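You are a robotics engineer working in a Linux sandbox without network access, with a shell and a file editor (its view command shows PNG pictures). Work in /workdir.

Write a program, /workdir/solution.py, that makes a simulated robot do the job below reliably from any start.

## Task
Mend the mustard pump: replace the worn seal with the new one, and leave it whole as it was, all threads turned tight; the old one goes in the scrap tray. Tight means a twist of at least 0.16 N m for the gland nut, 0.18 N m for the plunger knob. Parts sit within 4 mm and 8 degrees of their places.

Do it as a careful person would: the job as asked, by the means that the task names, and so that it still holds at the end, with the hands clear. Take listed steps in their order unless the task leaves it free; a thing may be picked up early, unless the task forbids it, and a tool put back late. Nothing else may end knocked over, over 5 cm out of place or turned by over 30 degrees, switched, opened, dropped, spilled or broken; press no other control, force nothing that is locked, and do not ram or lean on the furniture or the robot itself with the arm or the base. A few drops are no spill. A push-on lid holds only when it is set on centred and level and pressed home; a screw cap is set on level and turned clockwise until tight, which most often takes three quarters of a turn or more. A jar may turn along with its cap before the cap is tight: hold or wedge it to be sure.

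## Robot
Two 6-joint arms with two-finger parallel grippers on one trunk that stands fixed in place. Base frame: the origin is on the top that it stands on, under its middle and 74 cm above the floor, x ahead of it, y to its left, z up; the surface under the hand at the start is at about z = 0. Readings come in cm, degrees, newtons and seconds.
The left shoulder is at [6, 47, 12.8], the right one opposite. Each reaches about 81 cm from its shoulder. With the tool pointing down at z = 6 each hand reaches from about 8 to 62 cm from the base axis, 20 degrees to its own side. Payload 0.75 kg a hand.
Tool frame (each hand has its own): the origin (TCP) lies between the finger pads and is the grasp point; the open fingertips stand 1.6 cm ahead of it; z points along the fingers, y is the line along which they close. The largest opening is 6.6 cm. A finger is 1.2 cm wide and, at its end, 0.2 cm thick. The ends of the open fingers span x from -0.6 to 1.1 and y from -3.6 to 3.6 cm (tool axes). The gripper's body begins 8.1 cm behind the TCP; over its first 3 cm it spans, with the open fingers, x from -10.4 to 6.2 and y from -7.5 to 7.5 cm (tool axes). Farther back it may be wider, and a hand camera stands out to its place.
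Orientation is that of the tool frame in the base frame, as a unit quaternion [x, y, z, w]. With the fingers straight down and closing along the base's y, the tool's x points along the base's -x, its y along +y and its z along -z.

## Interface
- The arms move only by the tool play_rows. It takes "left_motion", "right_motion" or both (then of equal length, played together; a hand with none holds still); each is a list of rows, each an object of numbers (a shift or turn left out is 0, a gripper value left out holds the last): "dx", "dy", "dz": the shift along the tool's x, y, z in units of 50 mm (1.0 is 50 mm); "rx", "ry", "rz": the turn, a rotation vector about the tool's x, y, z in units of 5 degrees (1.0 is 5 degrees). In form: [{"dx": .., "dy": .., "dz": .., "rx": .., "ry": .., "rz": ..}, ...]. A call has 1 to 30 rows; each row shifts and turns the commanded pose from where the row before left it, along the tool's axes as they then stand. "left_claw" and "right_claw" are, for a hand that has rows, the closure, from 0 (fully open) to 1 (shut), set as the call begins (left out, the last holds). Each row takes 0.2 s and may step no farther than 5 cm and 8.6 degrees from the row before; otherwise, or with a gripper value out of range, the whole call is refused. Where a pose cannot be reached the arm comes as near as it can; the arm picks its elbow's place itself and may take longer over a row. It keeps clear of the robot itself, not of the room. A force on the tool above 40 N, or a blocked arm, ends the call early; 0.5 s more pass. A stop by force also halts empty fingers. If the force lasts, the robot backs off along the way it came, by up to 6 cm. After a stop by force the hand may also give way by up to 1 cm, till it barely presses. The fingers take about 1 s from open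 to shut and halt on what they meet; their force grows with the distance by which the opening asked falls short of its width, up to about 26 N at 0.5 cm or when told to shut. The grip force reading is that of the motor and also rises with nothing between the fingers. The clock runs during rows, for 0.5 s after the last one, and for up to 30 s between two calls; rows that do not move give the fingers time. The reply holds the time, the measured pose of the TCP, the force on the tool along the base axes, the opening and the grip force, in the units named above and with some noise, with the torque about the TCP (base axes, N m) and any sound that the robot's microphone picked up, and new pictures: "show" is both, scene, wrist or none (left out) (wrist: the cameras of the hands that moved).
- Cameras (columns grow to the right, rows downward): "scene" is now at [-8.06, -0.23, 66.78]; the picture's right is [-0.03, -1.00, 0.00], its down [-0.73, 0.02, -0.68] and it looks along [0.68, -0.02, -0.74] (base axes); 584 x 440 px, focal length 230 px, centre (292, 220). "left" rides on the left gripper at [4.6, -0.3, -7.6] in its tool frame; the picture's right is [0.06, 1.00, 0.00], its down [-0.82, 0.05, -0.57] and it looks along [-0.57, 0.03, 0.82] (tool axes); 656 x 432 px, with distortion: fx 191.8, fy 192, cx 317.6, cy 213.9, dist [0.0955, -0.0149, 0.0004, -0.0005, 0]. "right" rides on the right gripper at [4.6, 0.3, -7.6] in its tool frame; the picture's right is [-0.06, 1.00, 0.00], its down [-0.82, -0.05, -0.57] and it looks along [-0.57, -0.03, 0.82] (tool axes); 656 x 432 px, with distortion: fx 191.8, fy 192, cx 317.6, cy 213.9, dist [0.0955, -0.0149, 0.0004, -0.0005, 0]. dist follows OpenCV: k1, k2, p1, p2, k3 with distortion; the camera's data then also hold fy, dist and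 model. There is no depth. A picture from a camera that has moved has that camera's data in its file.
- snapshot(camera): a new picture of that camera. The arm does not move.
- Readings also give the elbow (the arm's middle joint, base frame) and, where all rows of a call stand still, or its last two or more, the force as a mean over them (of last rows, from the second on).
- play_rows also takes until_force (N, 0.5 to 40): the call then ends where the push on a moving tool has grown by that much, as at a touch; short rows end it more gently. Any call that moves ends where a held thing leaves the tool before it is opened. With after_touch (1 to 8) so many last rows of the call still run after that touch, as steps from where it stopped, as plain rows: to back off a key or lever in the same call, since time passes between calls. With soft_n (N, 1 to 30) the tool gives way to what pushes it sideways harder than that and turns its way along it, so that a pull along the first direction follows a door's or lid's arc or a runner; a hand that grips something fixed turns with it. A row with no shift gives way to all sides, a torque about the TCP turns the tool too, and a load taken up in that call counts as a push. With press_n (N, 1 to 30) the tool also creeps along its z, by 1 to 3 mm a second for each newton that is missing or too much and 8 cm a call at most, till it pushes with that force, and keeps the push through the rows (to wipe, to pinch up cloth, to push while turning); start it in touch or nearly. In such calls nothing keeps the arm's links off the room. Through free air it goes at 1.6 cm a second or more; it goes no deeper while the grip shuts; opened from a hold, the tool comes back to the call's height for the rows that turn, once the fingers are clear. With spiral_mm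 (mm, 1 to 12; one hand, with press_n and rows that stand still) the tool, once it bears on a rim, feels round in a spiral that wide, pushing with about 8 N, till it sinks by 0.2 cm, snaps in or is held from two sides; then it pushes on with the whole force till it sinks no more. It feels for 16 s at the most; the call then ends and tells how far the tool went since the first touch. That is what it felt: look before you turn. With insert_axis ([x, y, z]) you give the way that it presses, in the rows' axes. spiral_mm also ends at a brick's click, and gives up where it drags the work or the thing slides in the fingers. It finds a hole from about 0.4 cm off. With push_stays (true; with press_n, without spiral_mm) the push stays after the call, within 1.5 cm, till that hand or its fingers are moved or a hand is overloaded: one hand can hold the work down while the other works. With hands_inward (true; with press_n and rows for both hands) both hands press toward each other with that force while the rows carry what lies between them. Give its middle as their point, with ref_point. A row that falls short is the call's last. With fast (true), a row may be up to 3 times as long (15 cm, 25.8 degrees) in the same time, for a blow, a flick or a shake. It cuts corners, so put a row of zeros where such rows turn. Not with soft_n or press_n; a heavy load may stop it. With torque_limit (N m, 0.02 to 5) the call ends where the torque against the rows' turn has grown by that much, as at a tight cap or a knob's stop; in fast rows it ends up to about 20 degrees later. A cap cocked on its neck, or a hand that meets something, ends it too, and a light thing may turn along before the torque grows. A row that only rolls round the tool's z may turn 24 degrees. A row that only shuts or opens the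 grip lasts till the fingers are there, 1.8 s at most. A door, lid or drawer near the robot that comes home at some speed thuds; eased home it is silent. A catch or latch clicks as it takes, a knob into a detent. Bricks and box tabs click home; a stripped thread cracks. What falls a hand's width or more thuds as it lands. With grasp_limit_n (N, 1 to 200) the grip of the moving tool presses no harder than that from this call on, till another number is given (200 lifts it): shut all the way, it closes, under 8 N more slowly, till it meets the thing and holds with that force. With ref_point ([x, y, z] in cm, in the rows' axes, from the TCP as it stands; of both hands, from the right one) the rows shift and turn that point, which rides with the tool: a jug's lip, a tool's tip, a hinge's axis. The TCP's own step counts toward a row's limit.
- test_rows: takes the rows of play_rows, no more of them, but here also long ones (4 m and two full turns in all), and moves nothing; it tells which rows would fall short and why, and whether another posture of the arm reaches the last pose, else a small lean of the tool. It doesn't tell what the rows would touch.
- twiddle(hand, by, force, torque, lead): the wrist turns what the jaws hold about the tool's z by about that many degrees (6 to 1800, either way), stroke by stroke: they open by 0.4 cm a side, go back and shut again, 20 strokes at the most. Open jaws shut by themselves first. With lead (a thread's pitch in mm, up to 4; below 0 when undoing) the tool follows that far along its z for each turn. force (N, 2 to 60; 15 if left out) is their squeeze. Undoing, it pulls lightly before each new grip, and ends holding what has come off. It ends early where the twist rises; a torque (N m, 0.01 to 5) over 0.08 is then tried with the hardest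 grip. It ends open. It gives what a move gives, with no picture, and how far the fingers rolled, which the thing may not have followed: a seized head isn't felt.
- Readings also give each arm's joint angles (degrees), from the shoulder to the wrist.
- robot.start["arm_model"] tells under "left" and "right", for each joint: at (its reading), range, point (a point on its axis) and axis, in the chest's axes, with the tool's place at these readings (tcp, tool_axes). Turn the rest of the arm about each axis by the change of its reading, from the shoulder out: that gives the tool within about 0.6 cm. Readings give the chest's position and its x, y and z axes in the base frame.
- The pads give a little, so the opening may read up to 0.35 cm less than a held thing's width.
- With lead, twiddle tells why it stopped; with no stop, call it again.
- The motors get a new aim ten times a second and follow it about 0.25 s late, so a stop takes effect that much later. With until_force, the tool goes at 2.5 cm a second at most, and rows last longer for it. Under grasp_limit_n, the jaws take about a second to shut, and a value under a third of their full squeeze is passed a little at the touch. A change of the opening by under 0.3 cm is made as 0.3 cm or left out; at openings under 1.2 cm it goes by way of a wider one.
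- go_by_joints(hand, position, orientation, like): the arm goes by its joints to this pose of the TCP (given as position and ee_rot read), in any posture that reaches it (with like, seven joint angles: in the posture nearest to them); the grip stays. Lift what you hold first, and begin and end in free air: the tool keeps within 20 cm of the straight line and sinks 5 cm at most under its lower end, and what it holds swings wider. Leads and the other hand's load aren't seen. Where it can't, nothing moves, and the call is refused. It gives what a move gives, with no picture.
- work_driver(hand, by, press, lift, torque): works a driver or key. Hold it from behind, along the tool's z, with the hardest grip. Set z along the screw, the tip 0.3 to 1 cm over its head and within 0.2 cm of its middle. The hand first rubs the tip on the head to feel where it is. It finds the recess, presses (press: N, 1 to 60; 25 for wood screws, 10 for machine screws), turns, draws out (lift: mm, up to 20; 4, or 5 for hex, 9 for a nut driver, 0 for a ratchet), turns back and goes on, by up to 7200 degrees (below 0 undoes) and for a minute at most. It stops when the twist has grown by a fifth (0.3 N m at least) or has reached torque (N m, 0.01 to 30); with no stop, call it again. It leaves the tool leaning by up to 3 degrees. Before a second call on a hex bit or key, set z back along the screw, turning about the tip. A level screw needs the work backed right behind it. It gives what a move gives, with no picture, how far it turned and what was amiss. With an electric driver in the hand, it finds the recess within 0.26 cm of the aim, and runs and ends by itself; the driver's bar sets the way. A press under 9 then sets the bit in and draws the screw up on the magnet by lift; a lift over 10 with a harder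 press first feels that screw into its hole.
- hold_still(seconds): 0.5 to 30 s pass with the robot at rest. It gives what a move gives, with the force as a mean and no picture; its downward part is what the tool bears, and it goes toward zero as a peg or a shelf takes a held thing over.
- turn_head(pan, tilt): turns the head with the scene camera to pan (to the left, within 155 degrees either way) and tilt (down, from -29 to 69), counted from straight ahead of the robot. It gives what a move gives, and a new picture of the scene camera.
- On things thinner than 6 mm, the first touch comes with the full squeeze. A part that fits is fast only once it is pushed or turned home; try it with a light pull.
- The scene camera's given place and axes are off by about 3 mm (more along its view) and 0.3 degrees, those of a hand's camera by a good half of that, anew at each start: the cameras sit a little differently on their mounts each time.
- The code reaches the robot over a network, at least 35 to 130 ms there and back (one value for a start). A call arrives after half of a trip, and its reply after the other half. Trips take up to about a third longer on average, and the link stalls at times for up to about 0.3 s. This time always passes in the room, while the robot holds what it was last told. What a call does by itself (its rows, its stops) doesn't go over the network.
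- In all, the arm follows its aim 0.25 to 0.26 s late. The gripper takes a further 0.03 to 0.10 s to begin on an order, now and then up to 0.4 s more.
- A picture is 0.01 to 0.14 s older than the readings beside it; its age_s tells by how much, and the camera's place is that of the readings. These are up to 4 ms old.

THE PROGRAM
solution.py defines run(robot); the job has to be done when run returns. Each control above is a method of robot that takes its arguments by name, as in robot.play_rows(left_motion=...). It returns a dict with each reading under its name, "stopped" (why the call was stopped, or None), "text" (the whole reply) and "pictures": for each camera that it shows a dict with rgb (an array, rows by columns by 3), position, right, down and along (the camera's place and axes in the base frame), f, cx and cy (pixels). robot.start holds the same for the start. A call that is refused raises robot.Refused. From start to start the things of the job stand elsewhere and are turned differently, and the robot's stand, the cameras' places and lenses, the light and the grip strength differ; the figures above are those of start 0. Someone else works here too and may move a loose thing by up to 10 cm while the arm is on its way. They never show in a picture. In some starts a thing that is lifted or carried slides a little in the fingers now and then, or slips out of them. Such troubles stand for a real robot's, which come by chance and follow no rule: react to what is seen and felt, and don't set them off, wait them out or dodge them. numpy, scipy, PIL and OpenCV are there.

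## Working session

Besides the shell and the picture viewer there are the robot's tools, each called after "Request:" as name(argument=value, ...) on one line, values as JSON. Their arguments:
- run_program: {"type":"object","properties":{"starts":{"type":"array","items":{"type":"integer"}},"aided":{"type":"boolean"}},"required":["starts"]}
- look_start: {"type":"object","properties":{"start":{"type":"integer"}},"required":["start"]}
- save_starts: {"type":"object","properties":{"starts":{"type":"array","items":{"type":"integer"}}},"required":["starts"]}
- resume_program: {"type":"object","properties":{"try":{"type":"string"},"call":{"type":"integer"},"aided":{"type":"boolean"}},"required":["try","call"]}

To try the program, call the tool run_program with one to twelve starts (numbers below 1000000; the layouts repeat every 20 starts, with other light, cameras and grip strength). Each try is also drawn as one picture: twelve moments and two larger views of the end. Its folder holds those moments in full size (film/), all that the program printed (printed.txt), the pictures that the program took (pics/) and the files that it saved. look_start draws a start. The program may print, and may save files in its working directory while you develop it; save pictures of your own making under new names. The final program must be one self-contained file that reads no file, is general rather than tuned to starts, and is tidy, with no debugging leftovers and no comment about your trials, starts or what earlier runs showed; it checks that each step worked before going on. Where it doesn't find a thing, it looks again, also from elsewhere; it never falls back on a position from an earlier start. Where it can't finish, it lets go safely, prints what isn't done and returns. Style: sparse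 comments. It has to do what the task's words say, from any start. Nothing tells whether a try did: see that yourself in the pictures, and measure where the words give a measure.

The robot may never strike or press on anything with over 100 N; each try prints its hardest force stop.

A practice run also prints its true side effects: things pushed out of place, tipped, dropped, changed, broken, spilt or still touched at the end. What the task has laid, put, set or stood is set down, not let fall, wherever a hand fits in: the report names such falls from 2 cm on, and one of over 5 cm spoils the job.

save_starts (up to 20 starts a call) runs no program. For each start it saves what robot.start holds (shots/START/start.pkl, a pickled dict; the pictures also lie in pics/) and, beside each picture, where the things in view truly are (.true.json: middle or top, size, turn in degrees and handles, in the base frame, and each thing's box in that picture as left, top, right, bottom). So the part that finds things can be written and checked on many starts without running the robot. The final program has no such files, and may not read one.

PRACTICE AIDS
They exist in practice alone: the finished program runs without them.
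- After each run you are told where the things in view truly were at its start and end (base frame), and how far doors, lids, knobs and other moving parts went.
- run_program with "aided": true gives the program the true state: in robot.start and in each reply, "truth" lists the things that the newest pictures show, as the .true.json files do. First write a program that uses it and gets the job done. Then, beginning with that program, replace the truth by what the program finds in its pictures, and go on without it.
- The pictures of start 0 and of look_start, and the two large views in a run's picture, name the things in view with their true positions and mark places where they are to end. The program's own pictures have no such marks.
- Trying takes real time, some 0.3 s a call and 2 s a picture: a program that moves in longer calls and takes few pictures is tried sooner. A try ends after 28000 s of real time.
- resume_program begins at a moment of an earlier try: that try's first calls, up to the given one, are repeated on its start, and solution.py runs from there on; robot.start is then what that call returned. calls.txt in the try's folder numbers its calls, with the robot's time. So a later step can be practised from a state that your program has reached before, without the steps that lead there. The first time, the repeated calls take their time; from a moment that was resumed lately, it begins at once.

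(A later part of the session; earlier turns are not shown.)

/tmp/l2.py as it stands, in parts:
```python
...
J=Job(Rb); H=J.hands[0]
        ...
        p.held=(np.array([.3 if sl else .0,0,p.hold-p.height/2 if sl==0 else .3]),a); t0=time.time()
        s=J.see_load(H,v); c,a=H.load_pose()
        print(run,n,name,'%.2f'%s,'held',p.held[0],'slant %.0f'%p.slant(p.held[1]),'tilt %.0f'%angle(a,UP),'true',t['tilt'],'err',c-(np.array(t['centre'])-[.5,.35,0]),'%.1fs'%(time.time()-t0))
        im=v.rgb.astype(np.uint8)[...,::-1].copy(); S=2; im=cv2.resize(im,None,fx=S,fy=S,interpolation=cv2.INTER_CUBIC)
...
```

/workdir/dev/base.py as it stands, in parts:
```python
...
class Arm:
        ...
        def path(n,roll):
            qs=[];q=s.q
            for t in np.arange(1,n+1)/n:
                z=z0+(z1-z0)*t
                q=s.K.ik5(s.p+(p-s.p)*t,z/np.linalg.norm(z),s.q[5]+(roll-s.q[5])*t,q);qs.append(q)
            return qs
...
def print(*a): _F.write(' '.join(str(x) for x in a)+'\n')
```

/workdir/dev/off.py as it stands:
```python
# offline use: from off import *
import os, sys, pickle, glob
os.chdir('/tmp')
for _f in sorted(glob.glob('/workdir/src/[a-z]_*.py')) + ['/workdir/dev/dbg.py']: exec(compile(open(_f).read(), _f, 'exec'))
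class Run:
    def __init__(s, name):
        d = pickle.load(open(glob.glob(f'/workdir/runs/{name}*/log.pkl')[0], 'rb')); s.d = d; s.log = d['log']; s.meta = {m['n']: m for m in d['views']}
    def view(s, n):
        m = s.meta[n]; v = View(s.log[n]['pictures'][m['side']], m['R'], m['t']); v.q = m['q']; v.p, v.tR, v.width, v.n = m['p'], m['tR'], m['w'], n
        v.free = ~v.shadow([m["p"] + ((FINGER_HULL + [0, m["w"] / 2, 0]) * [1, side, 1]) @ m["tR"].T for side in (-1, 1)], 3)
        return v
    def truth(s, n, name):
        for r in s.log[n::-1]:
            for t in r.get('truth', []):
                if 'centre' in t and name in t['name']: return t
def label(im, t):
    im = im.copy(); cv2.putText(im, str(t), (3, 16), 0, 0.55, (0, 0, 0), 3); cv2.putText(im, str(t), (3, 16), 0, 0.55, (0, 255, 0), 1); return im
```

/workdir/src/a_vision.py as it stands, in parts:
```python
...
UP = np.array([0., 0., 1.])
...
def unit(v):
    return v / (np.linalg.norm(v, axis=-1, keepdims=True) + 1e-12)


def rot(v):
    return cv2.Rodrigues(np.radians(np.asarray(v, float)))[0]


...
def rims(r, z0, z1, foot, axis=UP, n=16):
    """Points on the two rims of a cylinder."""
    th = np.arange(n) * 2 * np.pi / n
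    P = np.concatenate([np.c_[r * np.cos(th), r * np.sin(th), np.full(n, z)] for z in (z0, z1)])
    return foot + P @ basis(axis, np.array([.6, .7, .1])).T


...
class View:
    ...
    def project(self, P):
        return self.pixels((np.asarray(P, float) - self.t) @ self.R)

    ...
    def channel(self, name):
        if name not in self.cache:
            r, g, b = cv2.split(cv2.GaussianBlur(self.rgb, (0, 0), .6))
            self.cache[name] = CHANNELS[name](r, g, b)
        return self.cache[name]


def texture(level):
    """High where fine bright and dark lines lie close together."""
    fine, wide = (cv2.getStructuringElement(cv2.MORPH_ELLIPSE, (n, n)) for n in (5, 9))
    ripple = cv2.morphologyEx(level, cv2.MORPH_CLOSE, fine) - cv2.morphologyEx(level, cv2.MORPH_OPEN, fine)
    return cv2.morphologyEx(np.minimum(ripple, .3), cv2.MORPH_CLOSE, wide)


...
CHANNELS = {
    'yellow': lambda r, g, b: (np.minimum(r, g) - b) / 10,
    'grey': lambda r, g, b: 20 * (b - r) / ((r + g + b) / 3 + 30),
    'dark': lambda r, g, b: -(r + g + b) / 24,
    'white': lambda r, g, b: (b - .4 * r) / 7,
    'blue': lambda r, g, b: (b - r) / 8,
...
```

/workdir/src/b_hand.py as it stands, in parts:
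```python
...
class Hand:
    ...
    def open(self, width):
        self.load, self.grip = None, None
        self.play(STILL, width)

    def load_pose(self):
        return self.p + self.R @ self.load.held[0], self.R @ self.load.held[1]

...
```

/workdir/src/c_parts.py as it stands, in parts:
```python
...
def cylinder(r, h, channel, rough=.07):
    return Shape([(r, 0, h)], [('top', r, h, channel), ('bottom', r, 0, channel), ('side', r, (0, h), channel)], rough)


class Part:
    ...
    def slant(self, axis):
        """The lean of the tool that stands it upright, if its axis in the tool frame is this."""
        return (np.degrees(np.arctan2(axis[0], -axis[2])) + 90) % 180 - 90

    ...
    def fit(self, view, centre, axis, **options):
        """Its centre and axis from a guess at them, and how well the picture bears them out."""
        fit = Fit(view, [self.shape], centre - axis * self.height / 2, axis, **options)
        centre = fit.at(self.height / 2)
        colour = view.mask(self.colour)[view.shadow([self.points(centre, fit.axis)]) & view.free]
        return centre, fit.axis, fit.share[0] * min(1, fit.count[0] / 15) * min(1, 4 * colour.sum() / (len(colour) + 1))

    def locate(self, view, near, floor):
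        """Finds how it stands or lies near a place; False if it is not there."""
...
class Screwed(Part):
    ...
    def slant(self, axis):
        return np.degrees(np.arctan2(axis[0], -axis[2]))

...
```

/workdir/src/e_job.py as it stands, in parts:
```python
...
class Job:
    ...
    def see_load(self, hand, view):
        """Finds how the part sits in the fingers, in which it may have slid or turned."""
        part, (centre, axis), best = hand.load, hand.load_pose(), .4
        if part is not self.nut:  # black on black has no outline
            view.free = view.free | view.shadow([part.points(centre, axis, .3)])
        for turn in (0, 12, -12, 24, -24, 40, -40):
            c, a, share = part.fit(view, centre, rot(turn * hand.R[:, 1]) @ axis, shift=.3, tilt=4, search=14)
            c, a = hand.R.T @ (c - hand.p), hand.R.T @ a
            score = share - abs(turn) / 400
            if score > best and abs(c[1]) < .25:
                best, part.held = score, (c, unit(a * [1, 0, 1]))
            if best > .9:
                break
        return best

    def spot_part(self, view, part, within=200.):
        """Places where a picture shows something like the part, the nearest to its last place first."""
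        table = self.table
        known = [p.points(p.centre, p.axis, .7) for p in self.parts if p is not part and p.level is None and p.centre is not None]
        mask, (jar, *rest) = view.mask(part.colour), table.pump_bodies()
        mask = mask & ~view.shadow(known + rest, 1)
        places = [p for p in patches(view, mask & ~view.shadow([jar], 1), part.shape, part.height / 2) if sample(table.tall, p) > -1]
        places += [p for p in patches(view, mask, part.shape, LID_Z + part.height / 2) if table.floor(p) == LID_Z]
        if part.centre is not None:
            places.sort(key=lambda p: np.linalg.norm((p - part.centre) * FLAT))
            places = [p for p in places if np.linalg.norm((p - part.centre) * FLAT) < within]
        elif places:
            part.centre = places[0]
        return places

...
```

View /tmp/m.png

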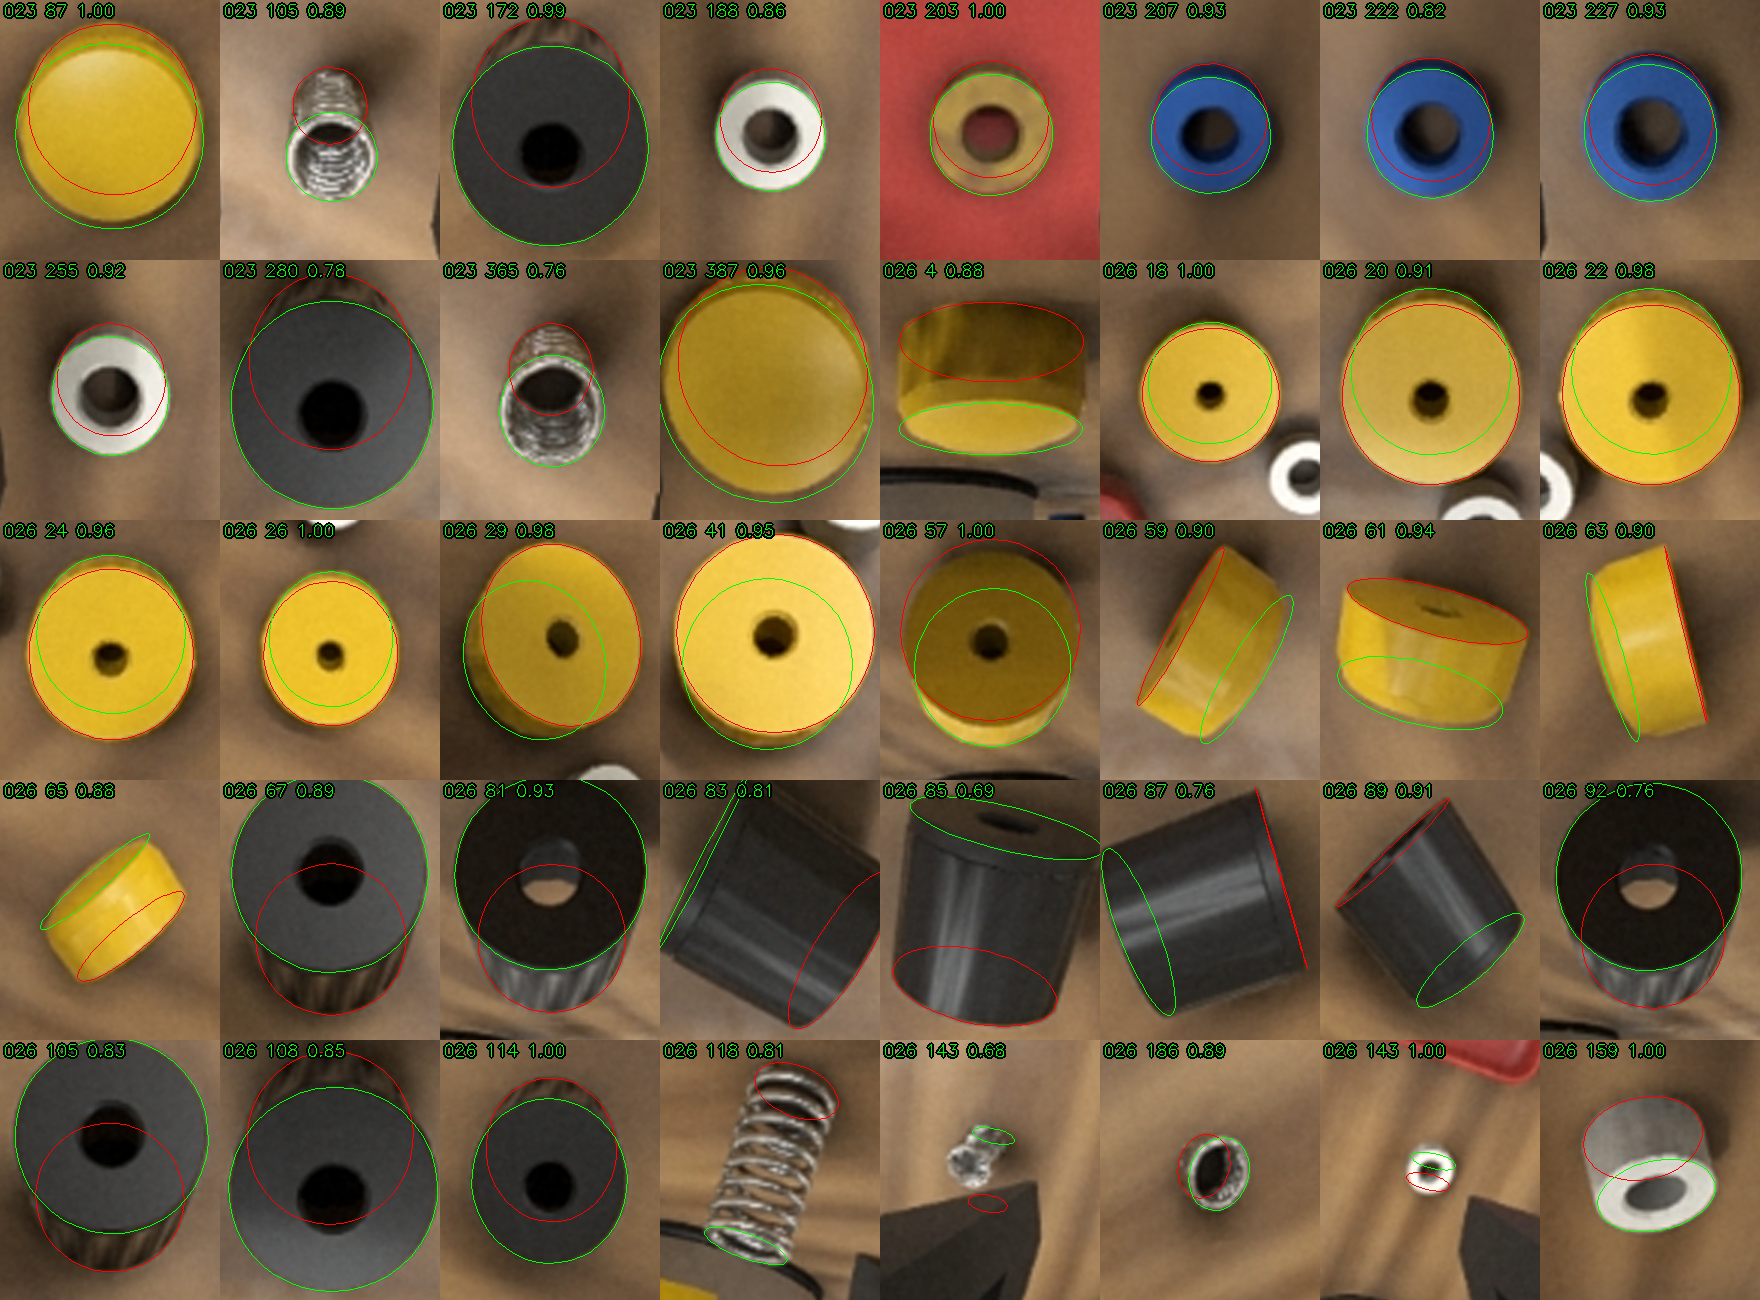

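```bash
cd /workdir && python - <<'E'
p='src/e_job.py'; s=open(p).read()
i=s.index("        part, (centre, axis), best = hand.load"); j=s.index("    def spot_part")
s=s[:i]+'''        part, (centre, axis), best = hand.load, hand.load_pose(), .4
        for turn in (0, 10, -10, 20, -20, 30, -30, 45, -45):
            c, a, share = part.fit(view, centre, rot(turn * hand.R[:, 1]) @ axis, shift=.4, tilt=1, search=16)
            c, a = hand.R.T @ (c - hand.p), hand.R.T @ a
            score = share - abs(turn) / 400 - .07 * bool(turn)
            if score > best and abs(c[1]) < .25:
                best, part.held = score, (c, unit(a * [1, 0, 1]))
            if best > .9:
                break
        return best

'''+s[j:]
open(p,'w').write(s)
s=open('/tmp/l2.py').read()
s=s.replace("        s=J.see_load(H,v); c,a=H.load_pose()","""        c0=p.held[0]; a0=a; s=J.see_load(H,v); c1=p.held[0]; out=[]
        for d in ([0,0,0],[.3,0,0],[-.3,0,0],[0,0,.5],[0,0,-.5],[.2,0,-.8]):
            p.held=(c1+d,a0); s2=J.see_load(H,v); out.append('%.2f(%+.2f %+.2f %+.0f)'%(s2,p.held[0][0],p.held[0][2],p.slant(p.held[1])))
        print(n,name,*out); p.held=(c1,a0); s=J.see_load(H,v); c,a=H.load_pose()""").replace("        print(run,n,name,'%.2f'%s,'held'","        if 0: print(run,n,name,'%.2f'%s,'held'")
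open('/tmp/l3.py','w').write(s)
E
python /tmp/l3.py
```

```text
81 knob 0.77(-0.51 +0.47 -19) 0.99(+0.04 +0.17 -0) 0.77(-0.51 +0.47 -19) 0.77(-0.51 +0.47 -19) 1.00(+0.04 +0.16 -0) 1.00(+0.04 +0.16 -0)
99 spring 0.88(+0.12 +1.07 +20) 0.88(+0.11 +1.09 +20) 0.88(+0.10 +1.09 +20) 0.88(+0.09 +1.11 +20) 0.88(+0.11 +1.08 +20) 0.88(+0.11 +1.07 +20)
163 nut 1.00(+0.21 +0.34 +0) 1.00(+0.21 +0.34 +0) 1.00(+0.21 +0.34 +0) 1.00(+0.21 +0.34 +0) 1.00(+0.21 +0.34 +0) 1.00(+0.21 +0.34 +0)
181 bush 1.00(-0.05 +1.40 -0) 1.00(-0.05 +1.39 -0) 1.00(-0.05 +1.40 -0) 1.00(-0.06 +1.40 -0) 1.00(-0.05 +1.39 -0) 1.00(-0.04 +1.38 -0)
197 worn 1.00(-0.10 +1.40 -0) 1.00(-0.10 +1.40 -0) 1.00(-0.10 +1.41 -0) 1.00(-0.10 +1.42 -0) 1.00(-0.09 +1.39 -0) 1.00(-0.09 +1.38 -0)
214 new 0.96(+0.14 +2.17 +0) 0.96(+0.14 +2.16 +0) 0.96(+0.13 +2.18 +0) 1.00(+0.11 +2.21 +0) 0.97(+0.15 +2.15 +0) 0.97(+0.16 +2.12 +0)
235 new 1.00(+0.29 +1.44 +0) 1.00(+0.29 +1.44 +0) 1.00(+0.29 +1.45 +0) 0.96(+0.28 +1.47 +0) 0.97(+0.31 +1.41 +0) 0.97(+0.31 +1.39 +0)
264 bush 0.97(+0.27 +1.21 +0) 0.97(+0.27 +1.20 +0) 0.97(+0.27 +1.21 +0) 0.97(+0.27 +1.21 +0) 0.97(+0.28 +1.20 +0) 0.97(+0.28 +1.19 +0)
289 nut 0.97(-0.07 +0.59 +0) 0.97(-0.07 +0.59 +0) 0.97(-0.07 +0.59 +0) 0.97(-0.07 +0.59 +0) 0.97(-0.07 +0.59 +0) 0.80(+0.22 +0.34 +9)
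372 spring 0.90(-0.21 +0.65 +0) 0.93(-0.21 +0.66 +0) 0.90(-0.22 +0.67 +0) 0.90(-0.23 +0.69 +0) 0.86(+0.14 +0.31 +0) 0.86(+0.16 +0.29 +0)
396 knob 0.97(-0.13 +0.62 +0) 0.97(-0.13 +0.62 +0) 0.97(-0.13 +0.62 +0) 0.97(-0.13 +0.62 +0) 0.97(-0.13 +0.62 +0) 0.97(-0.13 +0.62 +0)
11 knob 0.71(+0.30 +0.85 -50) 0.71(+0.30 +0.84 -50) 0.70(+0.29 +0.86 -50) 0.71(+0.29 +0.87 -50) 0.71(+0.31 +0.82 -50) 0.71(+0.32 +0.80 -51)
51 knob 1.00(+0.48 +0.78 -142) 1.00(+0.48 +0.77 -142) 1.00(+0.48 +0.78 -142) 1.00(+0.48 +0.78 -142) 1.00(+0.48 +0.77 -142) 1.00(+0.48 +0.77 -142)
75 nut 1.00(+0.52 +0.81 +38) 1.00(+0.52 +0.81 +38) 1.00(+0.52 +0.81 +38) 1.00(+0.52 +0.81 +38) 0.66(+0.54 +0.72 +37) 0.40(+0.72 +0.01 +38)
99 nut 1.00(-0.01 +0.73 +38) 1.00(-0.01 +0.73 +38) 1.00(-0.01 +0.73 +38) 1.00(-0.01 +0.73 +38) 1.00(-0.01 +0.73 +38) 1.00(-0.01 +0.73 +38)
11 spring 0.97(-0.46 +0.78 -52) 0.97(-0.46 +0.78 -52) 0.97(-0.45 +0.77 -52) 0.97(-0.46 +0.78 -52) 0.93(-0.41 +0.70 -52) 0.98(-0.41 +0.70 -52)
36 bush 0.43(+0.41 +1.50 +38) 0.43(+0.41 +1.50 +38) 0.43(+0.41 +1.51 +38) 0.40(+0.42 +1.97 +38) 0.43(+0.42 +1.48 +38) 0.41(+0.42 +1.48 +38)
62 nut 0.97(-0.01 +0.55 -53) 0.97(-0.01 +0.55 -53) 0.97(-0.01 +0.55 -53) 0.97(-0.01 +0.55 -53) 0.97(-0.01 +0.55 -53) 0.54(+0.34 +0.12 -43)
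87 nut 1.00(+0.31 +0.63 -142) 1.00(+0.31 +0.63 -142) 1.00(+0.31 +0.63 -142) 1.00(+0.31 +0.63 -142) 1.00(+0.31 +0.62 -142) 1.00(+0.31 +0.62 -142)
112 knob 0.75(+0.37 +0.92 -50) 0.75(+0.37 +0.92 -50) 0.72(+0.43 +1.67 -61) 0.75(+0.37 +0.93 -50) 0.77(+0.37 +0.91 -50) 0.77(+0.37 +0.90 -50)
140 spring 0.93(+0.24 +1.35 -52) 0.93(+0.24 +1.34 -52) 0.95(+0.24 +1.35 -52) 0.91(+0.24 +1.35 -52) 0.95(+0.24 +1.36 -53) 0.95(+0.25 +1.34 -52)
142 spring 0.66(+0.38 +0.62 -52) 0.63(+0.42 +0.50 -52) 0.70(+0.37 +0.63 -53) 0.90(+0.26 +1.48 -52) 0.68(+0.44 +0.48 -52) 0.66(+0.43 +0.49 -52)
144 spring 0.95(+0.24 +1.37 -52) 0.93(+0.24 +1.37 -52) 0.95(+0.24 +1.37 -52) 0.93(+0.24 +1.37 -52) 0.95(+0.24 +1.36 -52) 0.84(+0.33 +1.33 -43)
```

View /tmp/m.png

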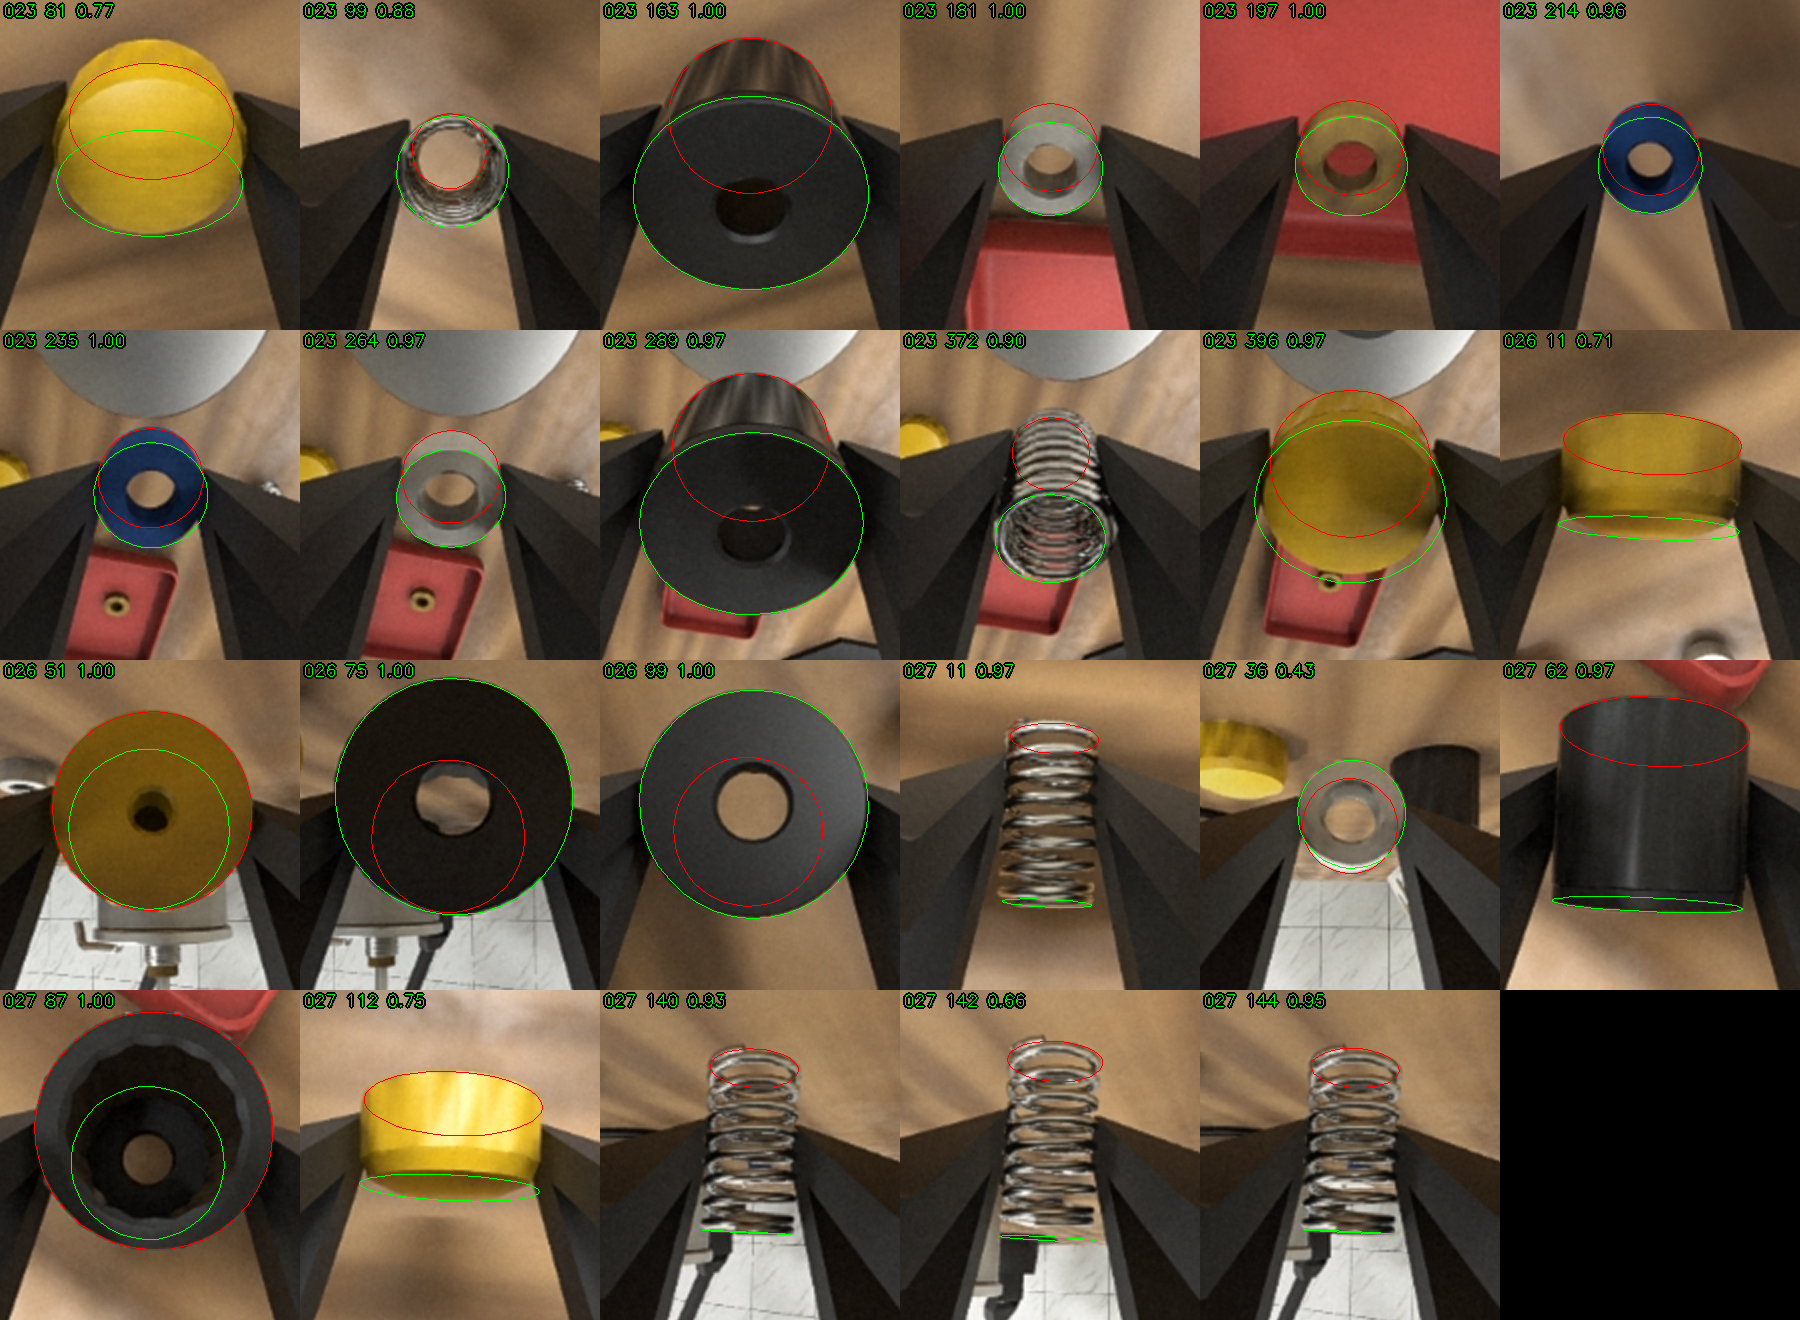

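```bash
cd /workdir && cat > /tmp/s2.py <<'E'
import sys; sys.path.insert(0,'/workdir/dev')
from off import *
r=Run('023'); ims=[]
for n,e in ((372,[.03,.16,.14]),(365,[.03,.12,0]),(105,[.03,.12,0])):
    v=r.view(n); c=np.array(r.truth(n,'spring')['centre'])-[.5,.35,0]+e; print(r.truth(n,'spring'))
    for im in (v.rgb.astype(np.uint8)[...,::-1].copy(),cv2.cvtColor(np.clip(v.channel('coil')*50,0,255).astype(np.uint8),8),cv2.cvtColor(np.clip(v.channel('grey')*25+200,0,255).astype(np.uint8),8)):
        S=5; im=cv2.resize(im,None,fx=S,fy=S,interpolation=cv2.INTER_CUBIC)
        Q=(v.project(rims(1.08,-2,2,c,UP,40))+.5)*S
        cv2.polylines(im,[Q[:40].round().astype(np.int32)],True,(0,0,255)); cv2.polylines(im,[Q[40:].round().astype(np.int32)],True,(0,255,0))
        u,w=((v.project(c)+.5)*S).astype(int); ims.append(im[w-240:w+320,u-200:u+200] if n==372 else im[w-180:w+180,u-200:u+200])
cv2.imwrite('/tmp/m.png',np.vstack([np.hstack(ims[i:i+3]) for i in (0,3,6)]))
E
python /tmp/s2.py
```

```text
{'name': 'return spring', 'centre': [29.6, 6.1, 24.3], 'size': [2.2, 2.1, 4.0], 'yaw': 64.0, 'tilt': 1, 'foot_top_z': [22.2, 26.3]}
{'name': 'return spring', 'centre': [15.8, 13.9, 2.0], 'size': [2.2, 2.1, 4.0], 'yaw': 174.0, 'tilt': 0, 'foot_top_z': [0.0, 4.0]}
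{'name': 'return spring', 'centre': [15.8, 13.9, 2.0], 'size': [2.2, 2.1, 4.0], 'yaw': 174.0, 'tilt': 0, 'foot_top_z': [0.0, 4.0]}
```

View /tmp/m.png

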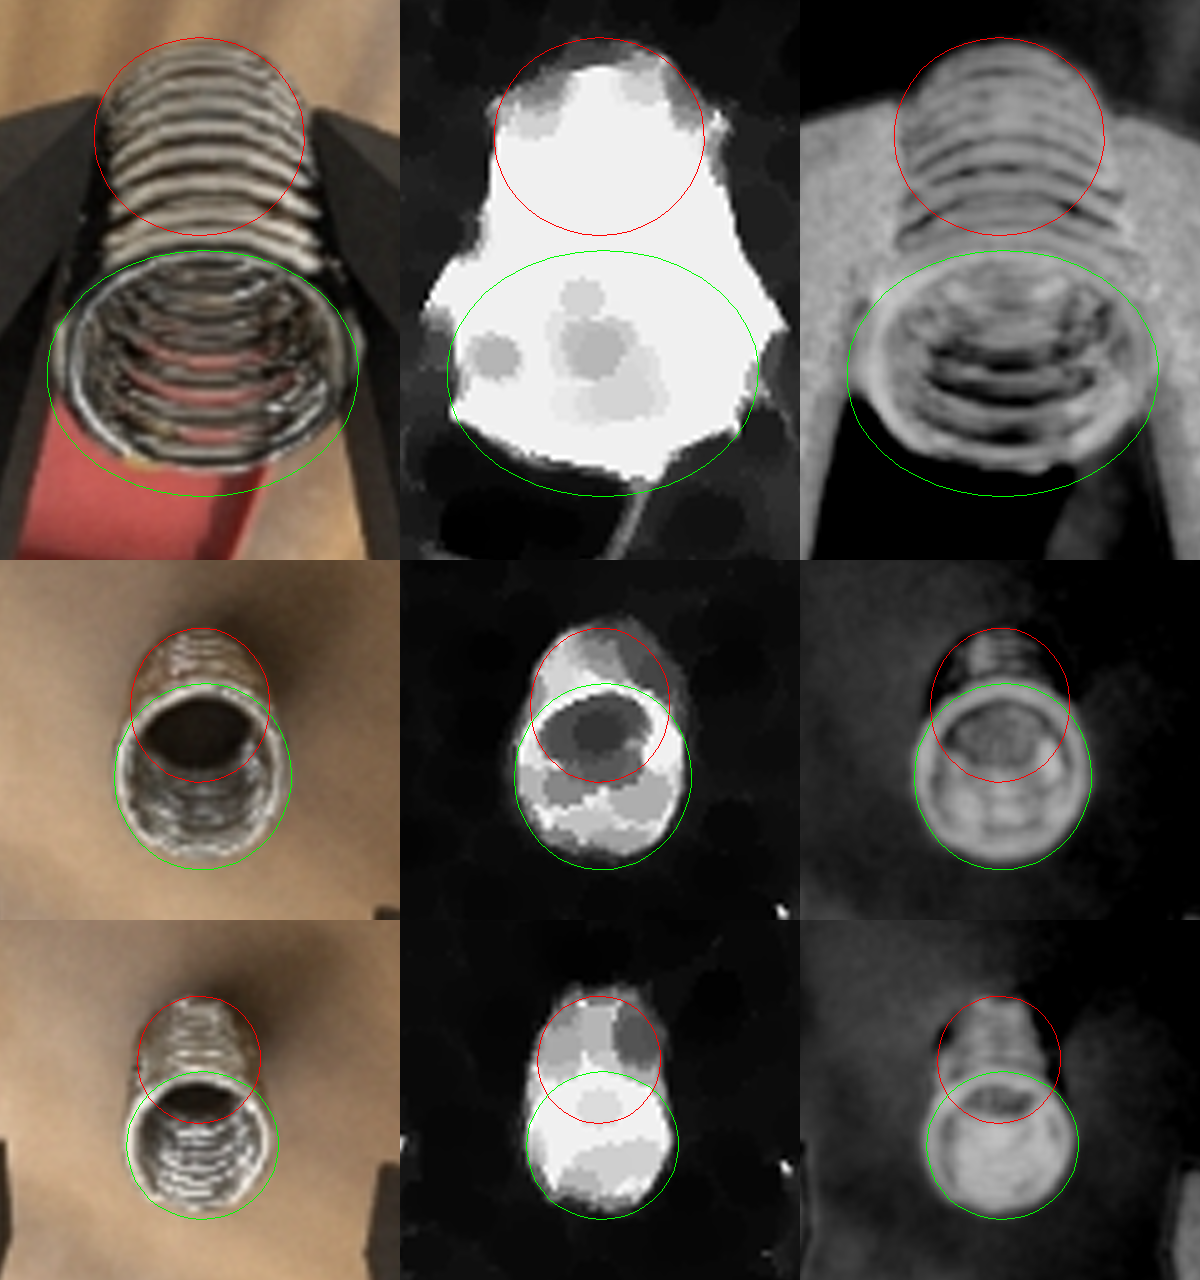

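```bash
cd /workdir && cat > /tmp/s3.py <<'E'
import sys; sys.path.insert(0,'/workdir/dev')
from off import *
class Rb: start=pickle.load(open('/workdir/shots/0/start.pkl','rb'))
J=Job(Rb); H=J.hands[0]; p=J.spring
L=[];HH=[]
X=np.array([1.,0,0])
for run,cs,hs in (('023',[(105,UP),(365,UP)],[(99,0,(0,1.0)),(372,0,(.1,.2))]),('026',[(118,UP),(186,UP)],[]),('027',[(3,UP)]+[(n,X) for n in (17,19,21,23,25,70,132)],[(11,-52,(-.4,.75)),(140,-52,(.25,1.35)),(142,-52,(.25,1.35))])):
    r=Run(run)
    for n,a in cs: L.append((r.view(n),np.array(r.truth(n,'spring')['centre'])-[.5,.35,0],a))
    for n,sl,c in hs: HH.append((r.view(n),sl,c))
K=cv2.getStructuringElement(cv2.MORPH_ELLIPSE,(7,7))
G=CHANNELS['grey']; T=lambda r,g,b: texture(np.log((r+g+b)/3+25))
var={'tex':lambda *c:16*T(*c),'grey':G,'sum':lambda *c:10*T(*c)+G(*c),'sumc':lambda *c:10*T(*c)+cv2.morphologyEx(G(*c),cv2.MORPH_CLOSE,K),'sumh':lambda *c:12*T(*c)+.5*cv2.morphologyEx(G(*c),cv2.MORPH_CLOSE,K)}
for name,f in var.items():
  for rr,h,rough in ((1.05,3.9,.12),):
    CHANNELS['coil']=f; p.shape=cylinder(rr,h,'coil',rough); p.radius,p.height=rr,h; out=[]
    for v,c,a in L:
        v.cache.pop('coil',0); p.axis=a; ok=p.locate(v,c,0); e=p.centre-c
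        out.append('%d:%.2f(%+.2f %+.2f %.0f)'%(v.n,p.score,e[0],e[1],np.degrees(np.arctan2(p.axis[1],p.axis[0])) if abs(p.axis[2])<.5 else 99))
    print(name,rr,h,*out); out=[]
    for v,sl,c in HH:
        v.cache.pop('coil',0); H.p,H.R,H.load=v.p,v.tR,p; a=np.array([np.sin(np.radians(sl)),0,-np.cos(np.radians(sl))])
        for d in (0,.4,-.4):
            p.held=(np.array([c[0],0,c[1]+d]),a); s=J.see_load(H,v); out.append('%d:%.2f(%+.2f %+.2f %+.0f)'%(v.n,s,p.held[0][0],p.held[0][2],p.slant(p.held[1])))
    print('      ',*out)
E
python /tmp/s3.py
```

```text
tex 1.05 3.9 105:0.89(+0.13 +0.26 99) 365:0.78(+0.03 +0.17 99) 118:0.82(+0.65 -0.48 99) 186:0.93(+0.09 +0.30 99) 3:0.86(+0.40 -0.25 99) 17:0.80(+0.42 -0.04 -1) 19:0.63(+0.10 +0.07 -2) 21:0.78(+0.27 +0.12 0) 23:0.74(+0.10 +0.15 -4) 25:0.69(+0.16 +0.23 -2) 70:0.76(+0.22 +0.35 -23) 132:0.69(+0.34 +0.10 3)
       99:0.88(+0.22 +0.86 +20) 99:0.88(+0.22 +0.87 +20) 99:0.88(+0.22 +0.87 +20) 372:0.86(+0.27 +0.11 -0) 372:0.79(-0.09 +0.45 +0) 372:0.86(+0.29 +0.08 +0) 11:0.97(-0.33 +0.57 -52) 11:0.95(-0.33 +0.56 -52) 11:0.97(-0.33 +0.56 -52) 140:0.86(+0.35 +1.14 -52) 140:0.86(+0.34 +1.15 -52) 140:0.86(+0.35 +1.12 -52) 142:0.89(+0.35 +1.30 -53) 142:0.89(+0.35 +1.31 -53) 142:0.89(+0.35 +1.30 -53)
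grey 1.05 3.9 105:0.77(-0.01 +0.16 99) 365:0.85(+0.02 +0.11 99) 118:0.82(+0.59 -0.42 99) 186:0.81(+0.15 +0.33 99) 3:0.91(+0.54 -0.50 99) 17:0.65(+0.34 +0.27 -3) 19:0.46(-0.58 +0.77 99) 21:0.63(-0.77 -0.00 99) 23:0.44(-0.77 -0.00 0) 25:0.52(+0.03 +0.66 2) 70:0.45(+0.20 +0.51 -25) 132:0.67(+0.34 +0.27 -3)
       99:0.88(+0.16 +0.89 +21) 99:0.88(+0.16 +0.90 +21) 99:0.88(+0.16 +0.89 +21) 372:1.00(+0.23 +0.12 -0) 372:1.00(+0.23 +0.13 -0) 372:1.00(+0.24 +0.11 +0) 11:0.66(-0.35 +0.74 -52) 11:0.67(-0.45 +1.11 -52) 11:0.62(-0.28 +0.50 -52) 140:0.53(+0.15 +1.50 -52) 140:0.59(+0.02 +2.52 +83) 140:0.53(+0.37 +0.48 -51) 142:0.98(+0.24 +1.15 -51) 142:0.98(+0.24 +1.15 -51) 142:0.88(+0.27 +1.11 -51)
sum 1.05 3.9 105:0.80(-0.01 +0.18 99) 365:0.81(+0.01 +0.12 99) 118:0.89(+0.60 -0.44 99) 186:0.81(+0.13 +0.33 99) 3:0.93(+0.55 -0.51 99) 17:0.70(+0.32 +0.24 -2) 19:0.61(+0.10 +0.24 -3) 21:0.67(-0.77 +0.01 99) 23:0.54(-0.78 +0.25 99) 25:0.55(+0.03 -0.01 2) 70:0.71(+0.23 +0.31 -21) 132:0.74(+0.40 +0.26 -1)
       99:0.88(+0.16 +0.90 +21) 99:0.88(+0.16 +0.91 +21) 99:0.88(+0.16 +0.90 +21) 372:1.00(+0.24 +0.12 -0) 372:1.00(+0.23 +0.14 -0) 372:1.00(+0.25 +0.11 +0) 11:0.93(-0.31 +0.55 -52) 11:0.80(-1.01 +1.29 -53) 11:0.93(-0.31 +0.55 -52) 140:0.77(+0.21 +1.28 -52) 140:0.72(+0.20 +1.29 -52) 140:0.77(+0.30 +1.17 -52) 142:0.98(+0.25 +1.14 -51) 142:0.98(+0.24 +1.15 -51) 142:0.88(+0.28 +1.09 -51)
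sumc 1.05 3.9 105:0.86(+0.02 +0.17 99) 365:0.85(+0.02 +0.15 99) 118:0.89(+0.61 -0.45 99) 186:0.88(+0.12 +0.32 99) 3:0.93(+0.56 -0.51 99) 17:0.63(+0.36 +0.19 -6) 19:0.57(+0.10 +0.23 -4) 21:0.65(+0.29 +0.24 -9) 23:0.62(+0.11 +0.05 -2) 25:0.55(+0.09 +0.00 -2) 70:0.76(+0.22 +0.39 -17) 132:0.68(+0.38 +0.27 -9)
       99:0.88(+0.15 +0.91 +21) 99:0.88(+0.15 +0.92 +21) 99:0.88(+0.15 +0.91 +21) 372:1.00(+0.24 +0.13 -0) 372:1.00(+0.23 +0.14 -0) 372:1.00(+0.24 +0.12 +0) 11:0.83(-0.20 +0.53 -33) 11:0.93(-0.34 +0.69 -51) 11:0.93(-0.31 +0.55 -52) 140:0.82(+0.27 +1.23 -52) 140:0.75(+0.21 +1.29 -52) 140:0.86(+0.29 +1.19 -52) 142:0.93(+0.25 +1.19 -52) 142:0.93(+0.23 +1.21 -52) 142:0.93(+0.29 +1.13 -52)
sumh 1.05 3.9 105:0.86(+0.02 +0.20 99) 365:0.83(+0.03 +0.16 99) 118:0.86(+0.63 -0.46 99) 186:0.93(+0.10 +0.31 99) 3:0.91(+0.47 -0.40 99) 17:0.67(+0.23 -0.03 99) 19:0.65(+0.10 +0.19 -7) 21:0.74(+0.30 +0.04 3) 23:0.67(+0.09 +0.13 -5) 25:0.52(+0.10 -0.01 -0) 70:0.78(+0.20 +0.36 -16) 132:0.79(+0.42 +0.28 -4)
       99:0.88(+0.19 +0.90 +20) 99:0.88(+0.16 +0.91 +21) 99:0.88(+0.17 +0.89 +21) 372:1.00(+0.23 +0.14 -0) 372:1.00(+0.23 +0.15 -0) 372:1.00(+0.24 +0.13 +0) 11:0.90(-0.32 +0.56 -52) 11:0.88(-0.21 +0.54 -33) 11:0.93(-0.32 +0.56 -52) 140:0.80(+0.35 +1.14 -52) 140:0.77(+0.35 +1.15 -52) 140:0.80(+0.35 +1.12 -52) 142:0.86(+0.30 +1.26 -52) 142:0.86(+0.30 +1.27 -52) 142:0.84(+0.31 +1.25 -53)
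```

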